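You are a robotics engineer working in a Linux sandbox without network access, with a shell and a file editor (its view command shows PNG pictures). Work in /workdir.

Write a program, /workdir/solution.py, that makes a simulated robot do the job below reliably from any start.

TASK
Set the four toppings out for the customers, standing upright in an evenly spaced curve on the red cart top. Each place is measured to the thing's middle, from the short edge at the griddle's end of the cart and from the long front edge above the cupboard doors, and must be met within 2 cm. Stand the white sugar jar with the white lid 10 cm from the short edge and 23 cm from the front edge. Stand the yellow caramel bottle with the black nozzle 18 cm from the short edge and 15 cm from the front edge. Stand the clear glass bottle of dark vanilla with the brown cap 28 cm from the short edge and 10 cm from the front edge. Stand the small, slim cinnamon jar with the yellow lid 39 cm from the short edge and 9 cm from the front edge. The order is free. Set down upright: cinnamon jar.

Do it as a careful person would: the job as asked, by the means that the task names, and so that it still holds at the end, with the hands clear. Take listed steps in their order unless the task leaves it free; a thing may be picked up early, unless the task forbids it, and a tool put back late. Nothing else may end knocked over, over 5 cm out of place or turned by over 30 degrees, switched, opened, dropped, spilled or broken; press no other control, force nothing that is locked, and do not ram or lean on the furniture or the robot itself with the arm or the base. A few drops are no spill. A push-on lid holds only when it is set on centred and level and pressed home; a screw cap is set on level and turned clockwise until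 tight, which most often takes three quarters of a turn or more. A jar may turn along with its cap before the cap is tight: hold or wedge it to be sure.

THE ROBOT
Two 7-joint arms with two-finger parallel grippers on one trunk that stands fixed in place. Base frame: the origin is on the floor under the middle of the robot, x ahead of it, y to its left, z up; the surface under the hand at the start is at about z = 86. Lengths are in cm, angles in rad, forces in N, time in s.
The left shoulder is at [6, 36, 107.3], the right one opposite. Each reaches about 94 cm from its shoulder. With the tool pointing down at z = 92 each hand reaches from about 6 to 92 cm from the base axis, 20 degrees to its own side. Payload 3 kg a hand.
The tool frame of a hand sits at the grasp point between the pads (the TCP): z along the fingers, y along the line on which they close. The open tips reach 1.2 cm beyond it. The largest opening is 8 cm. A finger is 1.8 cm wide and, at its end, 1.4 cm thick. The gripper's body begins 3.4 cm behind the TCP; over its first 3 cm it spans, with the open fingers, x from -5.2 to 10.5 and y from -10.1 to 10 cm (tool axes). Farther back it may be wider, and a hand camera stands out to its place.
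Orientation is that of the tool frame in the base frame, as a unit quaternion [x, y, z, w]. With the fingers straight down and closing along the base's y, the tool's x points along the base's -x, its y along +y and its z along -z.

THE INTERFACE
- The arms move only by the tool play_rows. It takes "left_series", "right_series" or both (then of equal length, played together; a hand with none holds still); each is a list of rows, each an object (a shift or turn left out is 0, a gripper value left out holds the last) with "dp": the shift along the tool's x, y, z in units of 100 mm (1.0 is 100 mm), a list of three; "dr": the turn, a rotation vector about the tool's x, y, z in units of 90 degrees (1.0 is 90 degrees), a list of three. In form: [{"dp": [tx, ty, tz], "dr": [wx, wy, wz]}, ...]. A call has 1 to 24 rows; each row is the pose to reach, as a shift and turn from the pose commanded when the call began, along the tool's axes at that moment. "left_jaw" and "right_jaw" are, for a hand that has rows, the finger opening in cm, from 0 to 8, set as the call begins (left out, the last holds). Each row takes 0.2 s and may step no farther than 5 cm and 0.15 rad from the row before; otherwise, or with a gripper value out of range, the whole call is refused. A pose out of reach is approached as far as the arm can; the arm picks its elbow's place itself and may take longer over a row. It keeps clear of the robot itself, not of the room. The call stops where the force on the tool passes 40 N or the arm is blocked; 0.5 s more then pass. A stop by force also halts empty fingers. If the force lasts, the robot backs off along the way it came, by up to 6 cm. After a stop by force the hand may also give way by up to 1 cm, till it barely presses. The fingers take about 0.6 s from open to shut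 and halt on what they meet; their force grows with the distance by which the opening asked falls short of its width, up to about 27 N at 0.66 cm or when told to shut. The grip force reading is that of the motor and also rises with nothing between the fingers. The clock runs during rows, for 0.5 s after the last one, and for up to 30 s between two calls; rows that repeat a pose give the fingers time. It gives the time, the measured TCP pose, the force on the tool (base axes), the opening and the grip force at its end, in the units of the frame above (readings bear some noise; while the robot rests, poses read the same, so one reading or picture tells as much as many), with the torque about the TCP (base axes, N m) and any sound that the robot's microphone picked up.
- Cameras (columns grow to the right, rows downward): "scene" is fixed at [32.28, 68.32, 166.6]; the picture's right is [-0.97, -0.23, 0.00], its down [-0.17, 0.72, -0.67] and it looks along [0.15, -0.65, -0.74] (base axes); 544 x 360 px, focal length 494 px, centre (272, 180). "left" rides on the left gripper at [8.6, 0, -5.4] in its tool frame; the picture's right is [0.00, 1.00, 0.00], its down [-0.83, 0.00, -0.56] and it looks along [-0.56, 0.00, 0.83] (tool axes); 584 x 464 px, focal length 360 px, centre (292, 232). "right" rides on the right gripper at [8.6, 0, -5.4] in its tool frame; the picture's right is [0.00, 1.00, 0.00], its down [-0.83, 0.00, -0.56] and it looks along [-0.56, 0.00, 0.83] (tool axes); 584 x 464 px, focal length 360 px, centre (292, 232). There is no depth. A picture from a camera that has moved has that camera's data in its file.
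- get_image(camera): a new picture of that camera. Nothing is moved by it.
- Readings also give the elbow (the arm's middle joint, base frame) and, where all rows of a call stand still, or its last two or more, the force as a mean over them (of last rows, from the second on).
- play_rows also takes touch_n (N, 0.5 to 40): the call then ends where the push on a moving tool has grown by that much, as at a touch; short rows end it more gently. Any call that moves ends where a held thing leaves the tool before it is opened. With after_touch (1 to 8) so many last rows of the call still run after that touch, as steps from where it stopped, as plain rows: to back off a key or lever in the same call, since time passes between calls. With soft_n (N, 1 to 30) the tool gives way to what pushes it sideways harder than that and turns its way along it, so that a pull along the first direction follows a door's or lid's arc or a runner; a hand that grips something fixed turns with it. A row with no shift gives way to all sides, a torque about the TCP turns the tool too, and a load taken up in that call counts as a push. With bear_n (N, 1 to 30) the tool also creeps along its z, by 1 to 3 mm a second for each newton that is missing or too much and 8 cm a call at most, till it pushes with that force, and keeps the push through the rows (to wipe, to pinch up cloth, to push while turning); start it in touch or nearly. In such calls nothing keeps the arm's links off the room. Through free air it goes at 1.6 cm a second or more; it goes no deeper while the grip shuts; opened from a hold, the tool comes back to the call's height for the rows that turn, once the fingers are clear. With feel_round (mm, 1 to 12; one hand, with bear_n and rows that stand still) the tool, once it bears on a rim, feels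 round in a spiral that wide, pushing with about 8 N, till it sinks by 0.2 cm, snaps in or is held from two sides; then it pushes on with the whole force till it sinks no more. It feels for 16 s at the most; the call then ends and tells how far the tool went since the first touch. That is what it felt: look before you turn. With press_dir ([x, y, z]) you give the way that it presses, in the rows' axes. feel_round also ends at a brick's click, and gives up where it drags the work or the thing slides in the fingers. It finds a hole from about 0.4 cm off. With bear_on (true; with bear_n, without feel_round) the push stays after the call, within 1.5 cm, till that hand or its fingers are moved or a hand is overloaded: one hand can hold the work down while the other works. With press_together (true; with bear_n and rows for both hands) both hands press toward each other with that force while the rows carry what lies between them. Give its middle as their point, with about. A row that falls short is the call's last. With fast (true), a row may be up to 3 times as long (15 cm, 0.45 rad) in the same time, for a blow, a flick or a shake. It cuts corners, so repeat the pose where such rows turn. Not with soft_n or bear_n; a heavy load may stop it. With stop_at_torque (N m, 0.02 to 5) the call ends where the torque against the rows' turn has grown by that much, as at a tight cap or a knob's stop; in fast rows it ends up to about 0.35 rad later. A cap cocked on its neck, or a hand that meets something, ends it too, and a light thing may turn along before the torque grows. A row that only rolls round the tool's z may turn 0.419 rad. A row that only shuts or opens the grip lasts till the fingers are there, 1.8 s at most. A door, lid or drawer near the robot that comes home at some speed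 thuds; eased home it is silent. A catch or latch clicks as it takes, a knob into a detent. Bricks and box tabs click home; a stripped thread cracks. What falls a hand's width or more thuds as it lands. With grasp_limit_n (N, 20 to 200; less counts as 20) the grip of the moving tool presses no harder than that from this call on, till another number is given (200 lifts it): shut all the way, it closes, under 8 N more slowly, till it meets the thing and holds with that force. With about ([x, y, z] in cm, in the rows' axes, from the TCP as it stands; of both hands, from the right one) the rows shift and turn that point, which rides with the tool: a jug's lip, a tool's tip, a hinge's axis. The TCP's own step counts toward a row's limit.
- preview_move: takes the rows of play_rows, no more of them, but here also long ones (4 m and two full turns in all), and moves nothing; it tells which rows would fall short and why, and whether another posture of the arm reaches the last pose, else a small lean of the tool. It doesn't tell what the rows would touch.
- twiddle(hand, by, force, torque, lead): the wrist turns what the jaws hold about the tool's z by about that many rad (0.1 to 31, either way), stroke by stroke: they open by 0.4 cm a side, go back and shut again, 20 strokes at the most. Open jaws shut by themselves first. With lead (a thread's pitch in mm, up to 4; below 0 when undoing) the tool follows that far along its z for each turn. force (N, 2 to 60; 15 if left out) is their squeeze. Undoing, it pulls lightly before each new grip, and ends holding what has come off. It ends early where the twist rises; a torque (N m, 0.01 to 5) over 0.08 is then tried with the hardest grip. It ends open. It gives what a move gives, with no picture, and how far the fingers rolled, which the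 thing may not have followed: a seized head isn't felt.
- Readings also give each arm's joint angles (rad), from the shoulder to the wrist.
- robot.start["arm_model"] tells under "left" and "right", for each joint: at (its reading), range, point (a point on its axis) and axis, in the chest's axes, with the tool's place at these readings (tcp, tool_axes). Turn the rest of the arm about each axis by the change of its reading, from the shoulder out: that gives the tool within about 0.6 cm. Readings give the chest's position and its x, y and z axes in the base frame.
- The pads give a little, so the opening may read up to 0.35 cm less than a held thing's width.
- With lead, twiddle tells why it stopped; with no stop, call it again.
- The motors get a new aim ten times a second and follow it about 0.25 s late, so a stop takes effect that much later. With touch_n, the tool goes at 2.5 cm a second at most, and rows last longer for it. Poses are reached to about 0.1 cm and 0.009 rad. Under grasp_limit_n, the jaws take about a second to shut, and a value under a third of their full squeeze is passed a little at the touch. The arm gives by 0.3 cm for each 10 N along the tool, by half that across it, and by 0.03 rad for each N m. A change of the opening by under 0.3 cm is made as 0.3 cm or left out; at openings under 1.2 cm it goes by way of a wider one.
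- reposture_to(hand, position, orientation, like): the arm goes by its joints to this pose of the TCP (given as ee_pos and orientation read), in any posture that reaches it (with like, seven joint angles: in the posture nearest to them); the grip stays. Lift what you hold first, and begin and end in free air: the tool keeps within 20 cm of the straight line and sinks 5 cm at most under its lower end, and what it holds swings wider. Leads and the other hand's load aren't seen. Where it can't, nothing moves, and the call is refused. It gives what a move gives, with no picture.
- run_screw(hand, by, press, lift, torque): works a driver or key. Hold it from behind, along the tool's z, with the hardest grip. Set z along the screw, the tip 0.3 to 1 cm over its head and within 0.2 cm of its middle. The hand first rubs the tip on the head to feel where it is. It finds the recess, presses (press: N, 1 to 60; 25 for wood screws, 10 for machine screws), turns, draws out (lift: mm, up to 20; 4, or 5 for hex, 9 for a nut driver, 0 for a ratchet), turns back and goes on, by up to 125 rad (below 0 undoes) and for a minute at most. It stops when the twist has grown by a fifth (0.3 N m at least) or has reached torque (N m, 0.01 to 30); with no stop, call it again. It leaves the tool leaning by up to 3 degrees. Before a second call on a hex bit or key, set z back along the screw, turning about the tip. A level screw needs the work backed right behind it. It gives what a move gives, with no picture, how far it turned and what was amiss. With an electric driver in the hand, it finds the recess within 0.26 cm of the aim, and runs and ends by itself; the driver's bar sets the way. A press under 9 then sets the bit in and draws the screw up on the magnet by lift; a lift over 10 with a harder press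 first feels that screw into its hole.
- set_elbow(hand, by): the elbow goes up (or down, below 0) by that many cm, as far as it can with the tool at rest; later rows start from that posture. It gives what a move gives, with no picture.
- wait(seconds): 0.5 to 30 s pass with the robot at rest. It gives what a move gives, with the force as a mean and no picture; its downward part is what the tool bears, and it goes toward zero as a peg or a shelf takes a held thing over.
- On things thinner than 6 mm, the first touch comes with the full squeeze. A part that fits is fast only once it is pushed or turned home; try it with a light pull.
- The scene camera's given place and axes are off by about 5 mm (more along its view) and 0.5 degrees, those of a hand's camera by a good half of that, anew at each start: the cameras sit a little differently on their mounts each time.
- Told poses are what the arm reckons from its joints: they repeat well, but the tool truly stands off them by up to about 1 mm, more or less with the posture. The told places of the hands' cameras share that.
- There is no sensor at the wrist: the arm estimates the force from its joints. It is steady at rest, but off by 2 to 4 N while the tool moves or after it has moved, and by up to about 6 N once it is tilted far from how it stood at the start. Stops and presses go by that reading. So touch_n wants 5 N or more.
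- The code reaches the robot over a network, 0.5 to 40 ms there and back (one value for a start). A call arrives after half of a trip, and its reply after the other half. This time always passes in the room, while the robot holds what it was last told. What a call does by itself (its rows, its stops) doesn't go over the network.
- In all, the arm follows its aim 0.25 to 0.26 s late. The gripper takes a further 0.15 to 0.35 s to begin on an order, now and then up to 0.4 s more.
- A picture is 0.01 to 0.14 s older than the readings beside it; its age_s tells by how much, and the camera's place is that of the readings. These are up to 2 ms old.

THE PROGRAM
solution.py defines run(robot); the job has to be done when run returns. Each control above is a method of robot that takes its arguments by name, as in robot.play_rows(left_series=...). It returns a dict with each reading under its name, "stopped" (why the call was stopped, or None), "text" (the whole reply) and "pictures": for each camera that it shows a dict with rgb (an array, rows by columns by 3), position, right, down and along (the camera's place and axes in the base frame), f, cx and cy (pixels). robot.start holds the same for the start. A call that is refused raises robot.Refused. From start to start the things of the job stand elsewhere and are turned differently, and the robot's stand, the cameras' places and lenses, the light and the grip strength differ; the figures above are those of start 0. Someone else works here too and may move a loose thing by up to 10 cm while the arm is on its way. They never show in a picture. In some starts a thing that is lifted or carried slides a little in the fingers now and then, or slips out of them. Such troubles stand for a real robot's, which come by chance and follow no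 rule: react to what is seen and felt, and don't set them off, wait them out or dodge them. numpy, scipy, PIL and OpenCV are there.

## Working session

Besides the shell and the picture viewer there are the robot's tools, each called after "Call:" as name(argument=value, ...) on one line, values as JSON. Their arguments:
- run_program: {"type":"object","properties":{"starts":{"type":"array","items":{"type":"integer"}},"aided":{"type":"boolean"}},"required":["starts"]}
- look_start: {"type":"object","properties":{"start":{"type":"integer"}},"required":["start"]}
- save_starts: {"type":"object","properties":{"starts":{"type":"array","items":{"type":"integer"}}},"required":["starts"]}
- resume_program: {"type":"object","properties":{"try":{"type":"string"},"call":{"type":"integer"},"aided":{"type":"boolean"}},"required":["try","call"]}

Start 0 reads:
t: 0.0
left_ee_pos: [53.73, 24.91, 109.53]
left_orientation: [0.001, 1.0, 0.0, 0.0]
left_contact_force: [0.0, 0.0, 0.0]
left_wrist_torque: [0.0, 0.0, 0.0]
left_finger_gap: 7.99
left_finger_force: 0.0
left_joint angles: [0.112, -0.192, 0.11, 2.222, 0.024, 1.11, 0.208]
left_elbow: [7.89, 34.91, 139.89]
right_ee_pos: [54.22, -13.43, 113.98]
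right_orientation: [0.0, 1.0, 0.0, 0.0]
right_contact_force: [0.0, 0.0, 0.0]
right_wrist_torque: [0.0, 0.0, 0.0]
right_finger_gap: 7.99
right_finger_force: 0.1
right_joint angles: [0.344, -0.087, 0.091, 1.993, 0.009, 1.236, 0.433]
right_elbow: [10.79, -33.49, 139.49]
chest position: [-0.0, 0.01, 107.3]
chest axes: [[1.0, -0.0002, 0.0], [0.0002, 1.0, 0.0], [0.0, 0.0, 1.0]]
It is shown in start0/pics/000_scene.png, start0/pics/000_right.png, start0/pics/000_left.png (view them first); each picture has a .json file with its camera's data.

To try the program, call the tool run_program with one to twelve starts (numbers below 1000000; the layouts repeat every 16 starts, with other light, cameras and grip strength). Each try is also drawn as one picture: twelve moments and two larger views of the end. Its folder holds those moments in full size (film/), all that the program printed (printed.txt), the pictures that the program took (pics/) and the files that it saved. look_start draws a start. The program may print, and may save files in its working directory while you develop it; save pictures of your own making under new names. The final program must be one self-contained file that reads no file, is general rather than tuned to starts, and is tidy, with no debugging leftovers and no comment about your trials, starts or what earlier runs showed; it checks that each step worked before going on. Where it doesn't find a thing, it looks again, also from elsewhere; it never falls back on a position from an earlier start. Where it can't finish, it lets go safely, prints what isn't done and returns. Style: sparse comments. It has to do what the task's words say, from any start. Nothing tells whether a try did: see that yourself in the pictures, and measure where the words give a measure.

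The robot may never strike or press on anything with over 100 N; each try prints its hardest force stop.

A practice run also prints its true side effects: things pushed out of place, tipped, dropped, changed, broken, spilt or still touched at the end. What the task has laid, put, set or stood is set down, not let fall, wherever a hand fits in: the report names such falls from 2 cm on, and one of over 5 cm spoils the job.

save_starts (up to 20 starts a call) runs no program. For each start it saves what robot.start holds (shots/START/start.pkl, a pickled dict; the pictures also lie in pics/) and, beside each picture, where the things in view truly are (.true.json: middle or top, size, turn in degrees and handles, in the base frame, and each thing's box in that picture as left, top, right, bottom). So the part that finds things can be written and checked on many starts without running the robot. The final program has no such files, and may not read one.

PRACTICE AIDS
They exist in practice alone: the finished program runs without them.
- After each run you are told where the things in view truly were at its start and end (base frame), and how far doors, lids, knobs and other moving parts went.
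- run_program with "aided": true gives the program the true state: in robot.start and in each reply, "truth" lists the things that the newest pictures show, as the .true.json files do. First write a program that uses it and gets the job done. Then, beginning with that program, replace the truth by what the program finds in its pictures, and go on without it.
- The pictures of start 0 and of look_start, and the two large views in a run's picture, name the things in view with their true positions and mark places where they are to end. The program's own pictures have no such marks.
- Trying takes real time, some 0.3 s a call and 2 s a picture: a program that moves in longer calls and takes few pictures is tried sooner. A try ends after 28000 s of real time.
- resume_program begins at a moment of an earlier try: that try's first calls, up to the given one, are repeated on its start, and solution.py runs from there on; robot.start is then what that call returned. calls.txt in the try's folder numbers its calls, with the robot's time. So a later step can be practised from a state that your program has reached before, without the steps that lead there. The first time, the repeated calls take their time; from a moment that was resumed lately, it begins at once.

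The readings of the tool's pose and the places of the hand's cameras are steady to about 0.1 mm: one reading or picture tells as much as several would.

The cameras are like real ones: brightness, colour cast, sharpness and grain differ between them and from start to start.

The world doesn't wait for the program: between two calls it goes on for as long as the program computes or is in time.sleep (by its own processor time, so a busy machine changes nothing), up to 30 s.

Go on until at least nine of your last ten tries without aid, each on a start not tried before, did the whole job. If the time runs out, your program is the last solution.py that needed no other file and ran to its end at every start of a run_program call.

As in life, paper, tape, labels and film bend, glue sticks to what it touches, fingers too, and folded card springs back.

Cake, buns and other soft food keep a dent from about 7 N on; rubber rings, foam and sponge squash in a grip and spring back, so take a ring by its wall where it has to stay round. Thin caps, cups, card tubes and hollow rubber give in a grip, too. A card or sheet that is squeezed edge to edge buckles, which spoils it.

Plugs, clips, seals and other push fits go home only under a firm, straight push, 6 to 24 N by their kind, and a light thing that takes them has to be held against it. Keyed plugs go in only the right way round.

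```bash
cd /workdir; ls -laR . | head -50; cat start0/pics/*.json; nproc; free -g
```

```text
.:
total 16
drwxr-xr-x  4 agent agent 4096 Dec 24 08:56 .
drwxr-xr-x 22 root  root  4096 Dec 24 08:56 ..
drwxr-xr-x  2 agent agent 4096 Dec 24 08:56 pics
drwxr-xr-x  3 agent agent 4096 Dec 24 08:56 start0

./pics:
total 8
drwxr-xr-x 2 agent agent 4096 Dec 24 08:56 .
drwxr-xr-x 4 agent agent 4096 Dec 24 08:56 ..

./start0:
total 12
drwxr-xr-x 3 agent agent 4096 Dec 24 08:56 .
drwxr-xr-x 4 agent agent 4096 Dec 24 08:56 ..
drwxr-xr-x 2 agent agent 4096 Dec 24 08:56 pics

./start0/pics:
total 964
drwxr-xr-x 2 agent agent   4096 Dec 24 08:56 .
drwxr-xr-x 3 agent agent   4096 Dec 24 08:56 ..
-rw-r--r-- 1 agent agent    192 Jan  1  1970 000_left.json
-rw-r--r-- 1 agent agent 321317 Jan  1  1970 000_left.png
-rw-r--r-- 1 agent agent    194 Jan  1  1970 000_right.json
-rw-r--r-- 1 agent agent 323041 Jan  1  1970 000_right.png
-rw-r--r-- 1 agent agent    196 Jan  1  1970 000_scene.json
-rw-r--r-- 1 agent agent 316519 Jan  1  1970 000_scene.png
{"position": [44.98, 24.94, 114.95], "right": [0.0021, 1.0, 0.0002], "down": [0.8266, -0.0019, 0.5627], "along": [0.5627, -0.001, -0.8267], "f": 359.9, "cx": 292.0, "cy": 232.0, "age_s": 0.05}{"position": [45.43, -13.53, 119.46], "right": [0.0001, 1.0, 0.0008], "down": [0.8269, -0.0006, 0.5623], "along": [0.5623, 0.0006, -0.8269], "f": 359.9, "cx": 292.0, "cy": 232.0, "age_s": 0.025}{"position": [32.28, 68.32, 166.6], "right": [-0.9731, -0.2305, 0.0], "down": [-0.1711, 0.7223, -0.6701], "along": [0.1544, -0.6521, -0.7423], "f": 494.5, "cx": 272.0, "cy": 180.0, "age_s": 0.107}2
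               total        used        free      shared  buff/cache   available
Mem:               3           0           3           0           0           3
Swap:              0           0           0
```

View /workdir/start0/pics/000_scene.png

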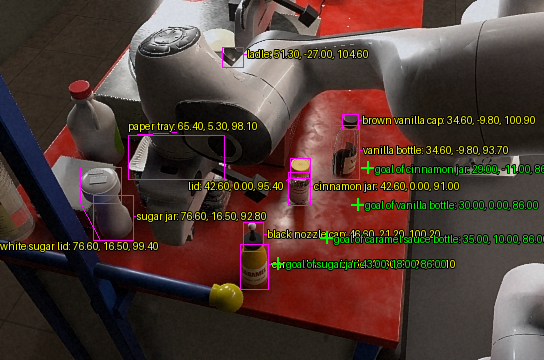

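View /workdir/start0/pics/000_right.png

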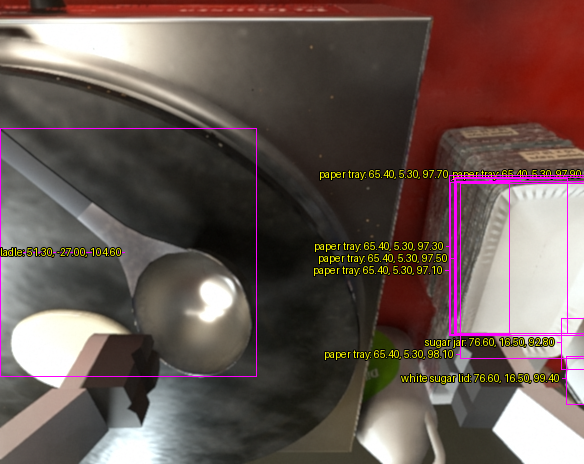

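View /workdir/start0/pics/000_left.png

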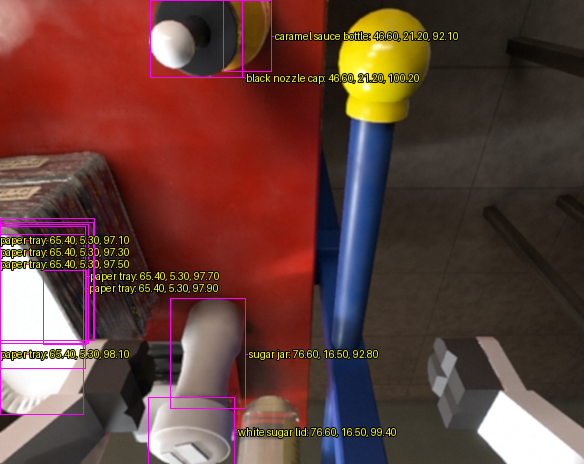

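Call:
save_starts(starts=[0,1,2,3,4,5,6,7,8,9,10,11,12,13,14,15])

```text
shots/0: start.pkl, pics/000_scene.true.json, pics/000_right.true.json, pics/000_left.true.json
shots/1: start.pkl, pics/000_scene.true.json, pics/000_right.true.json, pics/000_left.true.json
shots/2: start.pkl, pics/000_scene.true.json, pics/000_right.true.json, pics/000_left.true.json
shots/3: start.pkl, pics/000_scene.true.json, pics/000_right.true.json, pics/000_left.true.json
shots/4: start.pkl, pics/000_scene.true.json, pics/000_right.true.json, pics/000_left.true.json
shots/5: start.pkl, pics/000_scene.true.json, pics/000_right.true.json, pics/000_left.true.json
shots/6: start.pkl, pics/000_scene.true.json, pics/000_right.true.json, pics/000_left.true.json
shots/7: start.pkl, pics/000_scene.true.json, pics/000_right.true.json, pics/000_left.true.json
shots/8: start.pkl, pics/000_scene.true.json, pics/000_right.true.json, pics/000_left.true.json
shots/9: start.pkl, pics/000_scene.true.json, pics/000_right.true.json, pics/000_left.true.json
shots/10: start.pkl, pics/000_scene.true.json, pics/000_right.true.json, pics/000_left.true.json
shots/11: start.pkl, pics/000_scene.true.json, pics/000_right.true.json, pics/000_left.true.json
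shots/12: start.pkl, pics/000_scene.true.json, pics/000_right.true.json, pics/000_left.true.json
shots/13: start.pkl, pics/000_scene.true.json, pics/000_right.true.json, pics/000_left.true.json
shots/14: start.pkl, pics/000_scene.true.json, pics/000_right.true.json, pics/000_left.true.json
shots/15: start.pkl, pics/000_scene.true.json, pics/000_right.true.json, pics/000_left.true.json
```

Call:
look_start(start=1)

```text
t: 0.0
left_ee_pos: [48.53, -0.6, 115.59]
left_orientation: [0.0, 1.0, 0.0, 0.0]
left_contact_force: [0.0, 0.0, 0.0]
left_wrist_torque: [0.0, 0.0, 0.0]
left_finger_gap: 8.0
left_finger_force: 0.0
left_joint angles: [0.602, -0.005, 0.108, 1.855, 0.0, 1.292, 0.71]
left_elbow: [12.1, 30.71, 138.9]
right_ee_pos: [35.89, -43.05, 116.51]
right_orientation: [0.0, 1.0, 0.0, 0.0]
right_contact_force: [0.0, 0.0, 0.0]
right_wrist_torque: [0.0, 0.0, 0.0]
right_finger_gap: 8.0
right_finger_force: 0.0
right_joint angles: [-0.162, -0.815, -0.051, 2.539, -0.037, 1.417, -0.192]
right_elbow: [-11.2, -33.6, 135.0]
chest position: [0.01, 0.01, 107.29]
chest axes: [[1.0, -0.0002, 0.0], [0.0002, 1.0, 0.0], [0.0, 0.0, 1.0]]
pictures: runs/002_start1/pics/000_scene.png, runs/002_start1/pics/000_right.png, runs/002_start1/pics/000_left.png
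```

```bash
cd /workdir; ls shots/0 shots/0/pics; cat shots/0/pics/000_scene.true.json; echo; cat shots/0/pics/000_left.true.json; python3 -c "
import pickle
d=pickle.load(open('shots/0/start.pkl','rb'))
for k,v in d.items():
    if k=='pictures':
        for c,p in v.items(): print(c,{kk:(vv if kk!='rgb' else vv.shape) for kk,vv in p.items()})
    else: print(k,repr(v))
"; python3 --version; pip list 2>/dev/null
```

```text
shots/0:
pics
start.pkl

shots/0/pics:
000_left.json
000_left.png
000_left.true.json
000_right.json
000_right.png
000_right.true.json
000_scene.json
000_scene.png
000_scene.true.json
{"time_s": 0.0, "things": [{"name": "vanilla bottle", "centre": [34.6, -9.8, 93.7], "size": [5.0, 5.0, 15.4], "yaw": -85.0, "tilt": 0, "foot_top_z": [86.0, 101.4], "box": [331, 125, 359, 179]}, {"name": "cart front strip", "top": [32.0, -86.0, 86.0], "size": [220.0, 24.0], "yaw": -90.0}, {"name": "caramel sauce bottle", "centre": [46.6, 21.2, 92.1], "size": [4.9, 4.9, 12.2], "yaw": -165.0, "tilt": 0, "foot_top_z": [86.0, 98.2], "box": [240, 244, 268, 289]}, {"name": "sugar jar", "centre": [76.6, 16.5, 92.8], "size": [6.4, 6.4, 13.5], "yaw": 21.0, "tilt": 0, "foot_top_z": [86.0, 99.5], "box": [93, 195, 133, 240]}, {"name": "cinnamon jar", "centre": [42.6, 0.0, 91.0], "size": [4.3, 4.3, 10.0], "yaw": -166.0, "tilt": 0, "foot_top_z": [86.0, 96.0], "box": [288, 172, 310, 205]}, {"name": "black nozzle cap", "centre": [46.6, 21.2, 100.2], "size": [3.3, 3.3, 5.2], "yaw": -165.0, "tilt": 0, "foot_top_z": [97.6, 102.9], "box": [243, 222, 263, 251]}, {"name": "ladle", "centre": [51.3, -27.0, 104.6], "size": [31.1, 7.2, 5.1], "yaw": -140.0, "tilt": 3, "foot_top_z": [101.5, 107.7], "box": [222, 47, 243, 67]}, {"name": "brown vanilla cap", "centre": [34.6, -9.8, 100.9], "size": [2.9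, 2.9, 1.6], "yaw": -85.0, "tilt": 0, "foot_top_z": [100.1, 101.7], "box": [342, 114, 358, 129]}, {"name": "lid", "centre": [42.6, 0.0, 95.4], "size": [3.9, 3.9, 1.8], "yaw": -166.0, "tilt": 0, "foot_top_z": [94.5, 96.3], "box": [290, 158, 310, 178]}, {"name": "paper tray", "centre": [65.4, 5.3, 98.1], "size": [10.0, 18.0, 0.8], "yaw": -86.0, "tilt": 0, "foot_top_z": [97.7, 98.5], "box": [128, 135, 224, 179]}, {"name": "paper tray", "centre": [65.4, 5.3, 97.9], "size": [10.0, 18.0, 0.8], "yaw": -86.0, "tilt": 0, "foot_top_z": [97.5, 98.3]}, {"name": "paper tray", "centre": [65.4, 5.3, 97.7], "size": [10.0, 18.0, 0.8], "yaw": -86.0, "tilt": 0, "foot_top_z": [97.3, 98.1]}, {"name": "paper tray", "centre": [65.4, 5.3, 97.5], "size": [10.0, 18.0, 0.8], "yaw": -86.0, "tilt": 0, "foot_top_z": [97.1, 97.9]}, {"name": "paper tray", "centre": [65.4, 5.3, 97.3], "size": [10.0, 18.0, 0.8], "yaw": -86.0, "tilt": 0, "foot_top_z": [96.9, 97.7]}, {"name": "paper tray", "centre": [65.4, 5.3, 97.1], "size": [10.0, 18.0, 0.8], "yaw": -86.0, "tilt": 0, "foot_top_z": [96.7, 97.5]}, {"name": "white sugar lid", "centre": [76.6, 16.5, 99.4], "size": [6.7, 6.7, 3.1], "yaw": 21.0, "tilt": 0, "foot_top_z": [97.9, 101.0], "box": [80, 167, 121, 203]}]}
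{"time_s": 0.0, "things": [{"name": "vanilla bottle", "centre": [34.6, -9.8, 93.7], "size": [5.0, 5.0, 15.4], "yaw": -85.0, "tilt": 0, "foot_top_z": [86.0, 101.4]}, {"name": "cart front strip", "top": [32.0, -86.0, 86.0], "size": [220.0, 24.0], "yaw": -90.0}, {"name": "caramel sauce bottle", "centre": [46.6, 21.2, 92.1], "size": [4.9, 4.9, 12.2], "yaw": -165.0, "tilt": 0, "foot_top_z": [86.0, 98.2], "box": [223, 0, 271, 71]}, {"name": "sugar jar", "centre": [76.6, 16.5, 92.8], "size": [6.4, 6.4, 13.5], "yaw": 21.0, "tilt": 0, "foot_top_z": [86.0, 99.5], "box": [170, 298, 245, 408]}, {"name": "cinnamon jar", "centre": [42.6, 0.0, 91.0], "size": [4.3, 4.3, 10.0], "yaw": -166.0, "tilt": 0, "foot_top_z": [86.0, 96.0]}, {"name": "black nozzle cap", "centre": [46.6, 21.2, 100.2], "size": [3.3, 3.3, 5.2], "yaw": -165.0, "tilt": 0, "foot_top_z": [97.6, 102.9], "box": [150, 0, 242, 77]}, {"name": "ladle", "centre": [51.3, -27.0, 104.6], "size": [31.1, 7.2, 5.1], "yaw": -140.0, "tilt": 3, "foot_top_z": [101.5, 107.7]}, {"name": "brown vanilla cap", "centre": [34.6, -9.8, 100.9], "size": [2.9, 2.9, 1.6], "yaw": -85.0, "tilt": 0, "foot_top_z": [100.1, 101.7]}, {"name": "lid", "centre": [42.6, 0.0, 95.4], "size": [3.9, 3.9, 1.8], "yaw": -166.0, "tilt": 0, "foot_top_z": [94.5, 96.3]}, {"name": "paper tray", "centre": [65.4, 5.3, 98.1], "size": [10.0, 18.0, 0.8], "yaw": -86.0, "tilt": 0, "foot_top_z": [97.7, 98.5], "box": [0, 234, 83, 414]}, {"name": "paper tray", "centre": [65.4, 5.3, 97.9], "size": [10.0, 18.0, 0.8], "yaw": -86.0, "tilt": 0, "foot_top_z": [97.5, 98.3], "box": [0, 226, 85, 368]}, {"name": "paper tray", "centre": [65.4, 5.3, 97.7], "size": [10.0, 18.0, 0.8], "yaw": -86.0, "tilt": 0, "foot_top_z": [97.3, 98.1], "box": [43, 270, 86, 344]}, {"name": "paper tray", "centre":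 [65.4, 5.3, 97.5], "size": [10.0, 18.0, 0.8], "yaw": -86.0, "tilt": 0, "foot_top_z": [97.1, 97.9], "box": [0, 224, 88, 343]}, {"name": "paper tray", "centre": [65.4, 5.3, 97.3], "size": [10.0, 18.0, 0.8], "yaw": -86.0, "tilt": 0, "foot_top_z": [96.9, 97.7], "box": [0, 222, 93, 340]}, {"name": "paper tray", "centre": [65.4, 5.3, 97.1], "size": [10.0, 18.0, 0.8], "yaw": -86.0, "tilt": 0, "foot_top_z": [96.7, 97.5], "box": [0, 218, 94, 340]}, {"name": "white sugar lid", "centre": [76.6, 16.5, 99.4], "size": [6.7, 6.7, 3.1], "yaw": 21.0, "tilt": 0, "foot_top_z": [97.9, 101.0], "box": [148, 397, 234, 464]}]}stopped None
text 't: 0.0\nleft_ee_pos: [53.73, 24.91, 109.53]\nleft_orientation: [0.001, 1.0, 0.0, 0.0]\nleft_contact_force: [0.0, 0.0, 0.0]\nleft_wrist_torque: [0.0, 0.0, 0.0]\nleft_finger_gap: 7.99\nleft_finger_force: 0.0\nleft_joint angles: [0.112, -0.192, 0.11, 2.222, 0.024, 1.11, 0.208]\nleft_elbow: [7.89, 34.91, 139.89]\nright_ee_pos: [54.22, -13.43, 113.98]\nright_orientation: [0.0, 1.0, 0.0, 0.0]\nright_contact_force: [0.0, 0.0, 0.0]\nright_wrist_torque: [0.0, 0.0, 0.0]\nright_finger_gap: 7.99\nright_finger_force: 0.1\nright_joint angles: [0.344, -0.087, 0.091, 1.993, 0.009, 1.236, 0.433]\nright_elbow: [10.79, -33.49, 139.49]\nchest position: [-0.0, 0.01, 107.3]\nchest axes: [[1.0, -0.0002, 0.0], [0.0002, 1.0, 0.0], [0.0, 0.0, 1.0]]'
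t 0.0
left_ee_pos [53.73, 24.91, 109.53]
left_orientation [0.001, 1.0, 0.0, 0.0]
left_contact_force [0.0, 0.0, 0.0]
left_wrist_torque [0.0, 0.0, 0.0]
left_finger_gap 7.99
left_finger_force 0.0
left_joint angles [0.112, -0.192, 0.11, 2.222, 0.024, 1.11, 0.208]
left_elbow [7.89, 34.91, 139.89]
right_ee_pos [54.22, -13.43, 113.98]
right_orientation [0.0, 1.0, 0.0, 0.0]
right_contact_force [0.0, 0.0, 0.0]
right_wrist_torque [0.0, 0.0, 0.0]
right_finger_gap 7.99
right_finger_force 0.1
right_joint angles [0.344, -0.087, 0.091, 1.993, 0.009, 1.236, 0.433]
right_elbow [10.79, -33.49, 139.49]
chest position [-0.0, 0.01, 107.3]
chest axes [[1.0, -0.0002, 0.0], [0.0002, 1.0, 0.0], [0.0, 0.0, 1.0]]
scene {'position': array([ 32.28,  68.32, 166.6 ]), 'right': array([-0.9731, -0.2305,  0.    ]), 'down': array([-0.1711,  0.7223, -0.6701]), 'along': array([ 0.1544, -0.6521, -0.7423]), 'f': 494.5, 'cx': 272.0, 'cy': 180.0, 'age_s': 0.107, 'rgb': (360, 544, 3)}
right {'position': array([ 45.43, -13.53, 119.46]), 'right': array([1.e-04, 1.e+00, 8.e-04]), 'down': array([ 8.269e-01, -6.000e-04,  5.623e-01]), 'along': array([ 5.623e-01,  6.000e-04, -8.269e-01]), 'f': 359.9, 'cx': 292.0, 'cy': 232.0, 'age_s': 0.025, 'rgb': (464, 584, 3)}
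left {'position': array([ 44.98,  24.94, 114.95]), 'right': array([2.1e-03, 1.0e+00, 2.0e-04]), 'down': array([ 0.8266, -0.0019,  0.5627]), 'along': array([ 0.5627, -0.001 , -0.8267]), 'f': 359.9, 'cx': 292.0, 'cy': 232.0, 'age_s': 0.05, 'rgb': (464, 584, 3)}
arm_model {'left': {'at': [0.11205, -0.19234, 0.1103, 2.22233, 0.02374, 1.10985, 0.20752], 'range': [[-2.86234, 2.86234], [-1.72788, 1.72788], [-2.86234, 2.86234], [0.10472, 3.03687], [-2.86234, 2.86234], [-0.57596, 3.12414], [-3.64774, 2.07694]], 'point': [[6.0, 36.0, 0.0], [6.0, 36.0, 0.0], [0.0, 36.67, 31.02], [7.89, 34.87, 32.58], [45.09, 26.75, 22.92], [45.09, 26.75, 22.92], [53.7, 24.92, 12.22]], 'axis': [[0.0, 0.0, -1.0], [0.1117, 0.9937, 0.0], [0.1899, -0.0214, -0.9816], [0.2184, 0.9756, 0.021], [-0.8763, 0.1866, 0.4442], [0.2082, 0.9781, -0.0002], [-0.0007, 0.0003, 1.0]], 'slides': [False, False, False, False, False, False, False], 'tcp': [53.71, 24.92, 2.22], 'tool_axes': [[-1.0, 0.0022, -0.0007], [0.0023, 1.0, -0.0003], [0.0007, -0.0003, -1.0]]}, 'right': {'at': [0.344, -0.08796, 0.09093, 1.99317, 0.00855, 1.23569, 0.43232], 'range': [[-2.86234, 2.86234], [-1.72788, 1.72788], [-2.86234, 2.86234], [0.10472, 3.03687], [-2.86234, 2.86234], [-0.57596, 3.12414], [-3.64774, 2.07694]], 'point': [[6.0, -36.0, 0.0], [6.0, -36.0, 0.0], [3.38, -36.94, 31.48], [10.84, -33.47, 32.2], [46.21, -17.1, 27.38], [46.21, -17.1, 27.38], [54.21, -13.41, 16.68]], 'axis': [[0.0, 0.0, 1.0], [-0.3372, 0.9414, 0.0], [-0.0828, -0.0296, 0.9961], [-0.4209, 0.9071, -0.008], [0.8579, 0.3952, -0.3285], [-0.4184, 0.9083, 0.0001], [0.0003, 0.0003, -1.0]], 'slides': [False, False, False, False, False, False, False], 'tcp': [54.21, -13.41, 6.68], 'tool_axes': [[-1.0, 0.0006, -0.0003], [0.0006, 1.0, 0.0003], [0.0003, 0.0003, -1.0]]}}
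Python 3.13.15
```

```bash
cd /workdir; mkdir -p dev; cat > dev/mont.py <<'E'
import pickle,numpy as np,cv2
for cam in ['scene','left','right']:
  for part in range(4):
    ims=[]
    for s in range(part*4,part*4+4):
        d=pickle.load(open(f'shots/{s}/start.pkl','rb'))
        im=np.array(d['pictures'][cam]['rgb'])[:,:,::-1].copy()
        if cam=='scene': im=cv2.resize(im,None,fx=1.6,fy=1.6,interpolation=cv2.INTER_CUBIC)
        cv2.putText(im,str(s),(5,25),0,0.8,(0,255,0),2)
        ims.append(im)
    m=np.vstack([np.hstack(ims[:2]),np.hstack(ims[2:])])
    cv2.imwrite(f'dev/m_{cam}_{part}.png',m)
E
python3 dev/mont.py
```

```text
(no output)
```

View /workdir/dev/m_scene_0.png

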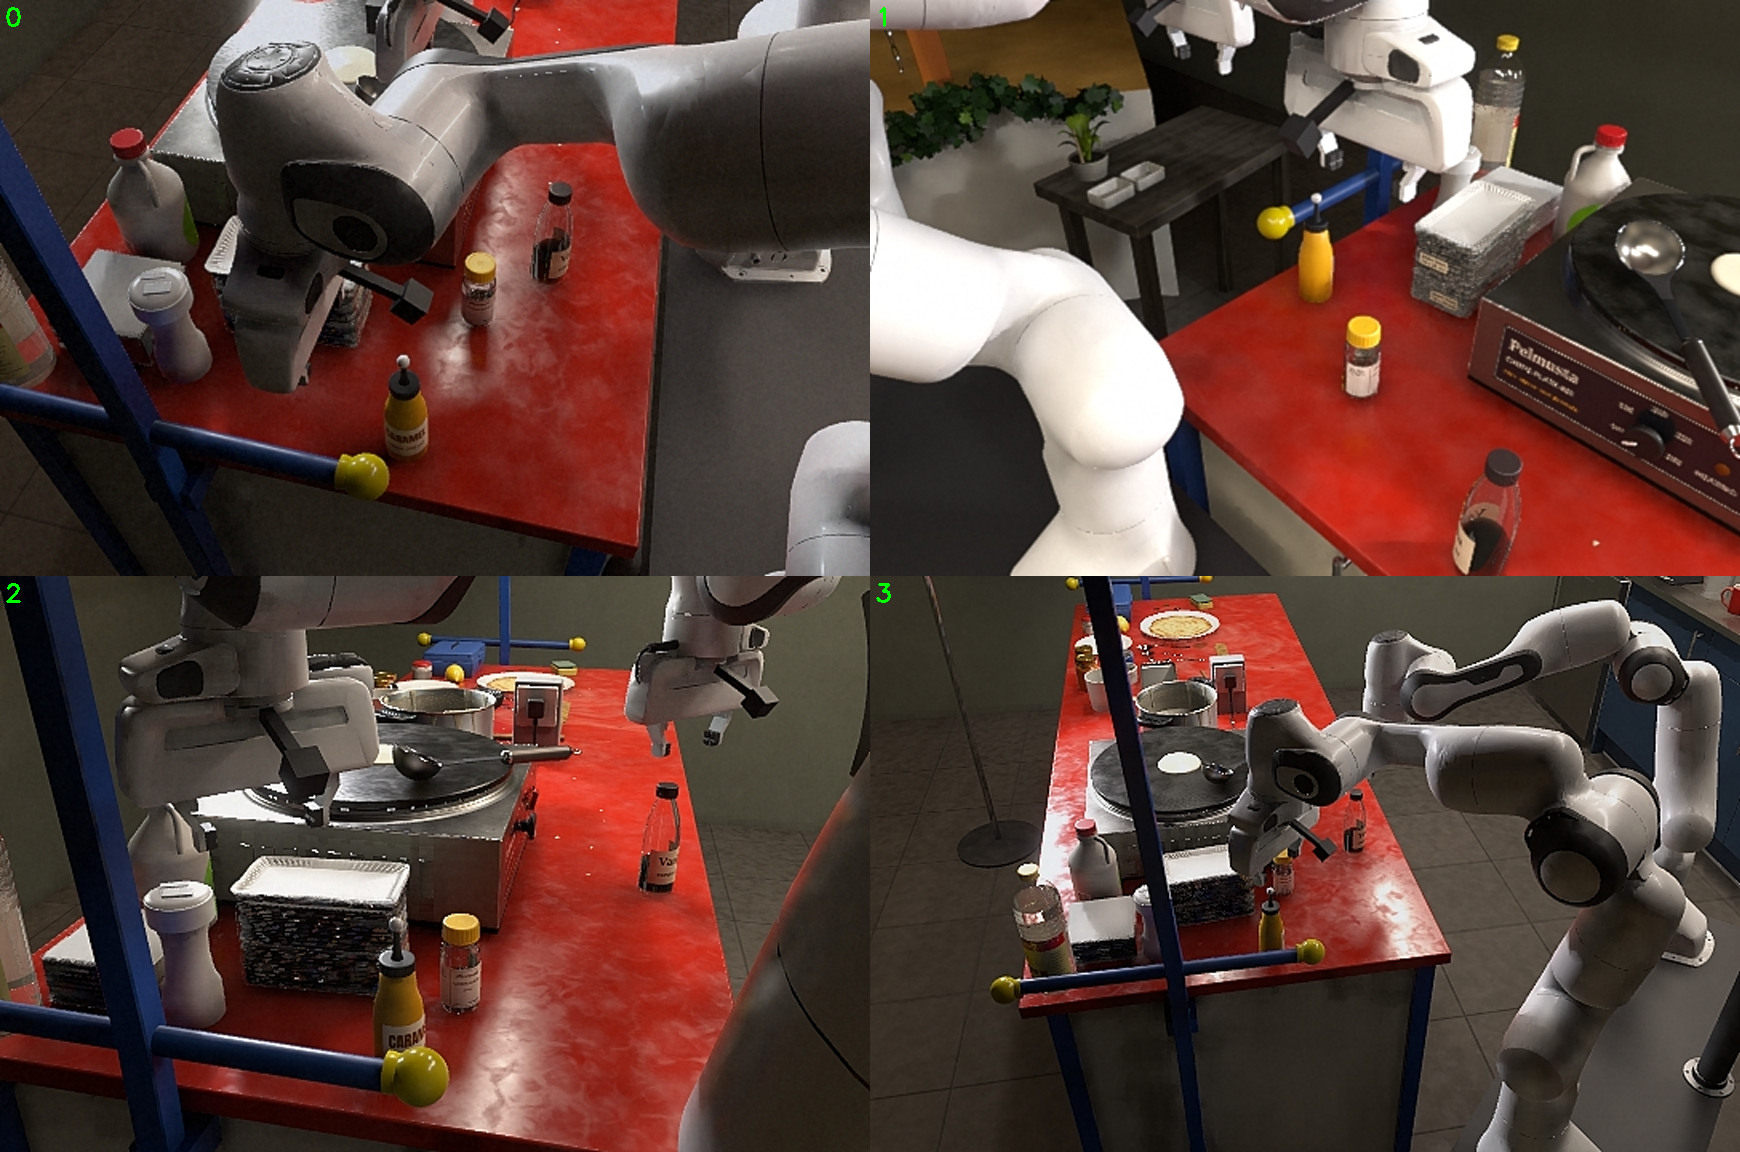

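View /workdir/dev/m_scene_1.png

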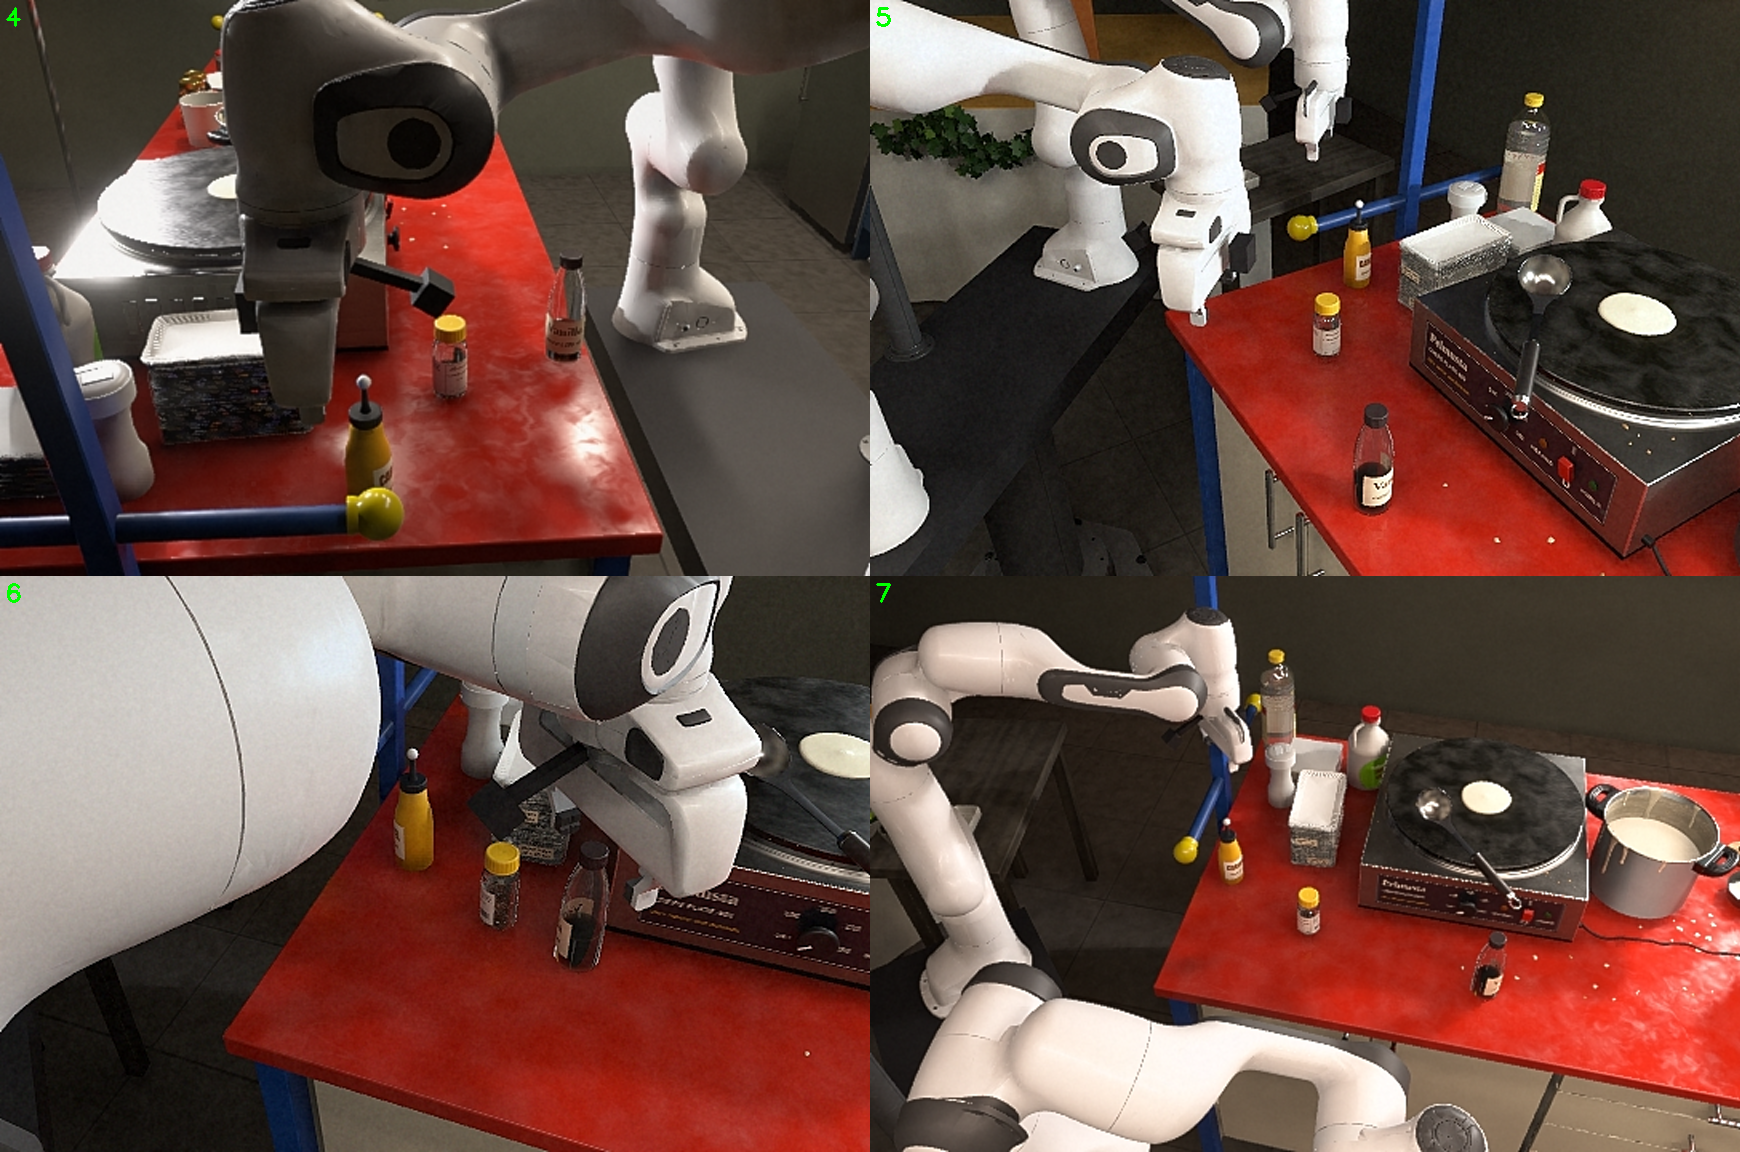

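```bash
cd /workdir; cat > dev/truth.py <<'E'
import json,pickle,glob
for s in range(16):
    d=pickle.load(open(f'shots/{s}/start.pkl','rb'))
    T={}
    for c in ['scene','left','right']:
        for t in json.load(open(f'shots/{s}/pics/000_{c}.true.json'))['things']:
            T.setdefault(t['name'],t)
    print('==',s,'L',d['left_ee_pos'],'R',d['right_ee_pos'],'cam',d['pictures']['scene']['position'],d['pictures']['scene']['f'],d['pictures']['left']['f'])
    print('   ',' | '.join(f"{n[:8]} {t.get('centre',t.get('top'))}"+(f" {t['size']} {t['yaw']}" if 'cart' in n or 'tray' in n else '') for n,t in sorted(T.items()) if 'lid' not in n and 'cap' not in n))
E
python3 dev/truth.py
```

```text
== 0 L [53.73, 24.91, 109.53] R [54.22, -13.43, 113.98] cam [ 32.28  68.32 166.6 ] 494.5 359.9
    caramel  [46.6, 21.2, 92.1] | cart fro [32.0, -86.0, 86.0] [220.0, 24.0] -90.0 | cinnamon [42.6, 0.0, 91.0] | ladle [51.3, -27.0, 104.6] | paper tr [65.4, 5.3, 98.1] [10.0, 18.0, 0.8] -86.0 | sugar ja [76.6, 16.5, 92.8] | vanilla  [34.6, -9.8, 93.7]
== 1 L [48.53, -0.6, 115.59] R [35.89, -43.05, 116.51] cam [-12.34 -82.61 147.34] 429.2 359.9
    caramel  [47.1, -25.4, 92.1] | cinnamon [36.7, -43.3, 91.0] | ladle [51.3, -72.0, 104.6] | paper tr [65.4, -39.7, 98.1] [10.0, 18.0, 0.8] -86.0 | paper tr [65.4, -39.7, 94.0] [9.6, 17.6, 5.4] -86.0 | sugar ja [76.6, -28.5, 92.8] | thermost [45.7, -73.5, 93.3] | vanilla  [26.3, -67.5, 93.7]
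== 2 L [54.15, 33.97, 112.85] R [61.29, -24.36, 109.41] cam [ -3.    54.24 135.61] 494.5 359.9
    caramel  [50.8, 23.8, 92.1] | cart fro [111.7, -66.4, 86.0] [220.0, 24.0] -45.0 | cinnamon [57.2, 12.4, 91.0] | ladle [83.6, -11.0, 104.6] | paper tr [70.8, 21.7, 98.1] [10.0, 18.0, 0.8] -41.0 | sugar ja [70.8, 37.6, 92.8] | thermost [80.8, -16.0, 93.3] | vanilla  [66.1, -27.5, 93.7]
== 3 L [55.29, 36.28, 115.62] R [63.51, -12.67, 109.36] cam [ -8.02 121.48 193.95] 494.5 359.9
    caramel  [62.2, 29.4, 92.1] | cinnamon [72.4, 11.5, 91.0] | ladle [94.2, -7.5, 104.6] | paper tr [81.4, 25.3, 98.1] [10.0, 18.0, 0.8] -41.0 | sugar ja [81.4, 41.1, 92.8] | thermost [91.4, -12.5, 93.3] | vanilla  [68.0, -10.6, 93.7]
== 4 L [57.65, 26.77, 111.24] R [61.85, -23.43, 116.43] cam [ 51.23  79.17 148.47] 494.5 359.9
    caramel  [54.5, 16.4, 92.1] | cinnamon [44.5, -3.2, 91.0] | crepe gr [73.6, -33.5, 94.2] | griddle  [51.4, -45.0, 93.4] | ladle [56.3, -32.0, 104.6] | paper tr [70.4, 0.3, 98.1] [10.0, 18.0, 0.8] -86.0 | sugar ja [81.6, 11.5, 92.8] | thermost [50.7, -33.5, 93.3] | vanilla  [28.4, -10.1, 93.7]
== 5 L [55.13, 33.28, 109.99] R [55.07, -19.93, 111.85] cam [ 87.37 -94.8  165.48] 494.5 359.9
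    caramel  [64.0, 26.2, 92.1] | cinnamon [63.6, 4.5, 91.0] | paper tr [81.4, 25.2, 98.1] [10.0, 18.0, 0.8] -41.0 | paper tr [81.4, 25.2, 94.0] [9.6, 17.6, 5.4] -41.0 | sugar ja [81.4, 41.1, 92.8] | vanilla  [76.8, -24.7, 93.7]
== 6 L [46.16, 29.03, 113.63] R [64.91, -8.23, 115.06] cam [ 34.35 -43.56 152.03] 494.5 359.9
    caramel  [66.5, 29.0, 92.1] | cinnamon [70.9, 14.7, 91.0] | ladle [97.7, -4.0, 104.6] | paper tr [84.9, 28.8, 98.1] [10.0, 18.0, 0.8] -41.0 | paper tr [84.9, 28.8, 94.0] [9.6, 17.6, 5.4] -41.0 | sugar ja [84.9, 44.6, 92.8] | thermost [94.9, -9.0, 93.3] | vanilla  [75.8, 5.4, 93.7]
== 7 L [58.31, 26.4, 116.22] R [38.26, -62.93, 108.2] cam [  9.29 -83.14 209.7 ] 494.5 359.9
    caramel  [56.1, 22.0, 92.1] | cinnamon [62.4, 1.3, 91.0] | paper tr [77.8, 21.7, 98.1] [10.0, 18.0, 0.8] -41.0 | paper tr [77.8, 21.7, 94.0] [9.6, 17.6, 5.4] -41.0 | sugar ja [77.8, 37.6, 92.8] | vanilla  [82.4, -29.0, 93.7]
== 8 L [57.68, 28.71, 113.4] R [56.94, -22.45, 111.86] cam [ 115.99 -116.97  202.09] 494.5 359.9
    caramel  [60.1, 23.8, 92.1] | cinnamon [65.6, 5.1, 91.0] | paper tr [77.9, 21.7, 98.1] [10.0, 18.0, 0.8] -41.0 | paper tr [77.9, 21.7, 94.0] [9.6, 17.6, 5.4] -41.0 | sugar ja [77.8, 37.5, 92.8] | vanilla  [78.4, -30.3, 93.7]
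== 9 L [63.22, 26.96, 117.56] R [61.82, -18.53, 112.11] cam [ 82.52 -64.11 148.62] 459.9 359.9
    caramel  [68.0, 22.9, 92.1] | cinnamon [69.8, 1.4, 91.0] | paper tr [84.9, 21.7, 98.1] [10.0, 18.0, 0.8] -41.0 | paper tr [84.9, 21.7, 94.0] [9.6, 17.6, 5.4] -41.0 | sugar ja [84.9, 37.6, 92.8] | vanilla  [81.0, -23.0, 93.7]
== 10 L [47.04, 22.67, 117.89] R [58.37, -14.49, 115.92] cam [ 38.42 107.8  170.69] 494.5 359.9
    caramel  [61.7, 26.7, 92.1] | cart fro [122.4, -62.9, 86.0] [220.0, 24.0] -45.0 | cinnamon [63.4, 3.8, 91.0] | ladle [94.2, -7.5, 104.6] | paper tr [81.4, 25.3, 98.1] [10.0, 18.0, 0.8] -41.0 | sugar ja [81.4, 41.1, 92.8] | thermost [91.4, -12.5, 93.3] | vanilla  [71.6, -5.3, 93.7]
== 11 L [53.2, 22.36, 114.81] R [63.74, -23.44, 112.07] cam [107.84  67.06 191.55] 494.5 359.9
    caramel  [60.4, 19.3, 92.1] | cinnamon [54.7, 5.9, 91.0] | crepe gr [78.6, -28.5, 94.2] | griddle  [56.4, -40.0, 93.4] | ladle [61.3, -27.0, 104.6] | paper tr [75.4, 5.3, 98.1] [10.0, 18.0, 0.8] -86.0 | sugar ja [86.6, 16.5, 92.8] | thermost [55.7, -28.5, 93.3] | vanilla  [41.9, -24.4, 93.7]
== 12 L [57.02, 27.88, 118.08] R [54.74, -16.43, 111.14] cam [ 15.01  59.67 160.13] 494.5 359.9
    caramel  [53.2, 27.7, 92.1] | cinnamon [57.6, 11.5, 91.0] | ladle [83.6, -11.0, 104.6] | paper tr [70.8, 21.7, 98.1] [10.0, 18.0, 0.8] -41.0 | paper tr [70.8, 21.7, 94.0] [9.6, 17.6, 5.4] -41.0 | sugar ja [70.8, 37.6, 92.8] | vanilla  [58.6, -9.5, 93.7]
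== 13 L [48.27, 27.54, 108.24] R [53.59, -13.73, 119.14] cam [ 70.83 -89.44 162.84] 494.5 359.9
    caramel  [65.1, 27.2, 92.1] | cinnamon [70.4, 7.5, 91.0] | paper tr [81.4, 25.2, 98.1] [10.0, 18.0, 0.8] -41.0 | paper tr [81.4, 25.2, 94.0] [9.6, 17.6, 5.4] -41.0 | sugar ja [81.4, 41.1, 92.8] | vanilla  [68.4, -12.9, 93.7]
== 14 L [54.25, 24.9, 108.94] R [56.4, -20.16, 116.95] cam [100.23  56.62 155.41] 392.1 359.9
    caramel  [47.4, 20.8, 92.1] | cinnamon [53.1, -0.9, 91.0] | paper tr [70.8, 21.7, 98.1] [10.0, 18.0, 0.8] -41.0 | paper tr [70.8, 21.7, 94.0] [9.6, 17.6, 5.4] -41.0 | sugar ja [70.8, 37.5, 92.8] | vanilla  [61.2, -21.3, 93.7]
== 15 L [51.6, 21.45, 112.82] R [46.24, -72.2, 110.95] cam [112.04  76.91 200.75] 484.4 359.9
    caramel  [58.0, 22.6, 92.1] | cart fro [115.3, -70.0, 86.0] [220.0, 24.0] -45.0 | cinnamon [62.9, 1.6, 91.0] | paper tr [74.3, 18.2, 98.1] [10.0, 18.0, 0.8] -41.0 | paper tr [74.3, 18.2, 94.0] [9.6, 17.6, 5.4] -41.0 | sugar ja [74.3, 34.0, 92.8] | vanilla  [74.7, -31.4, 93.7]
```

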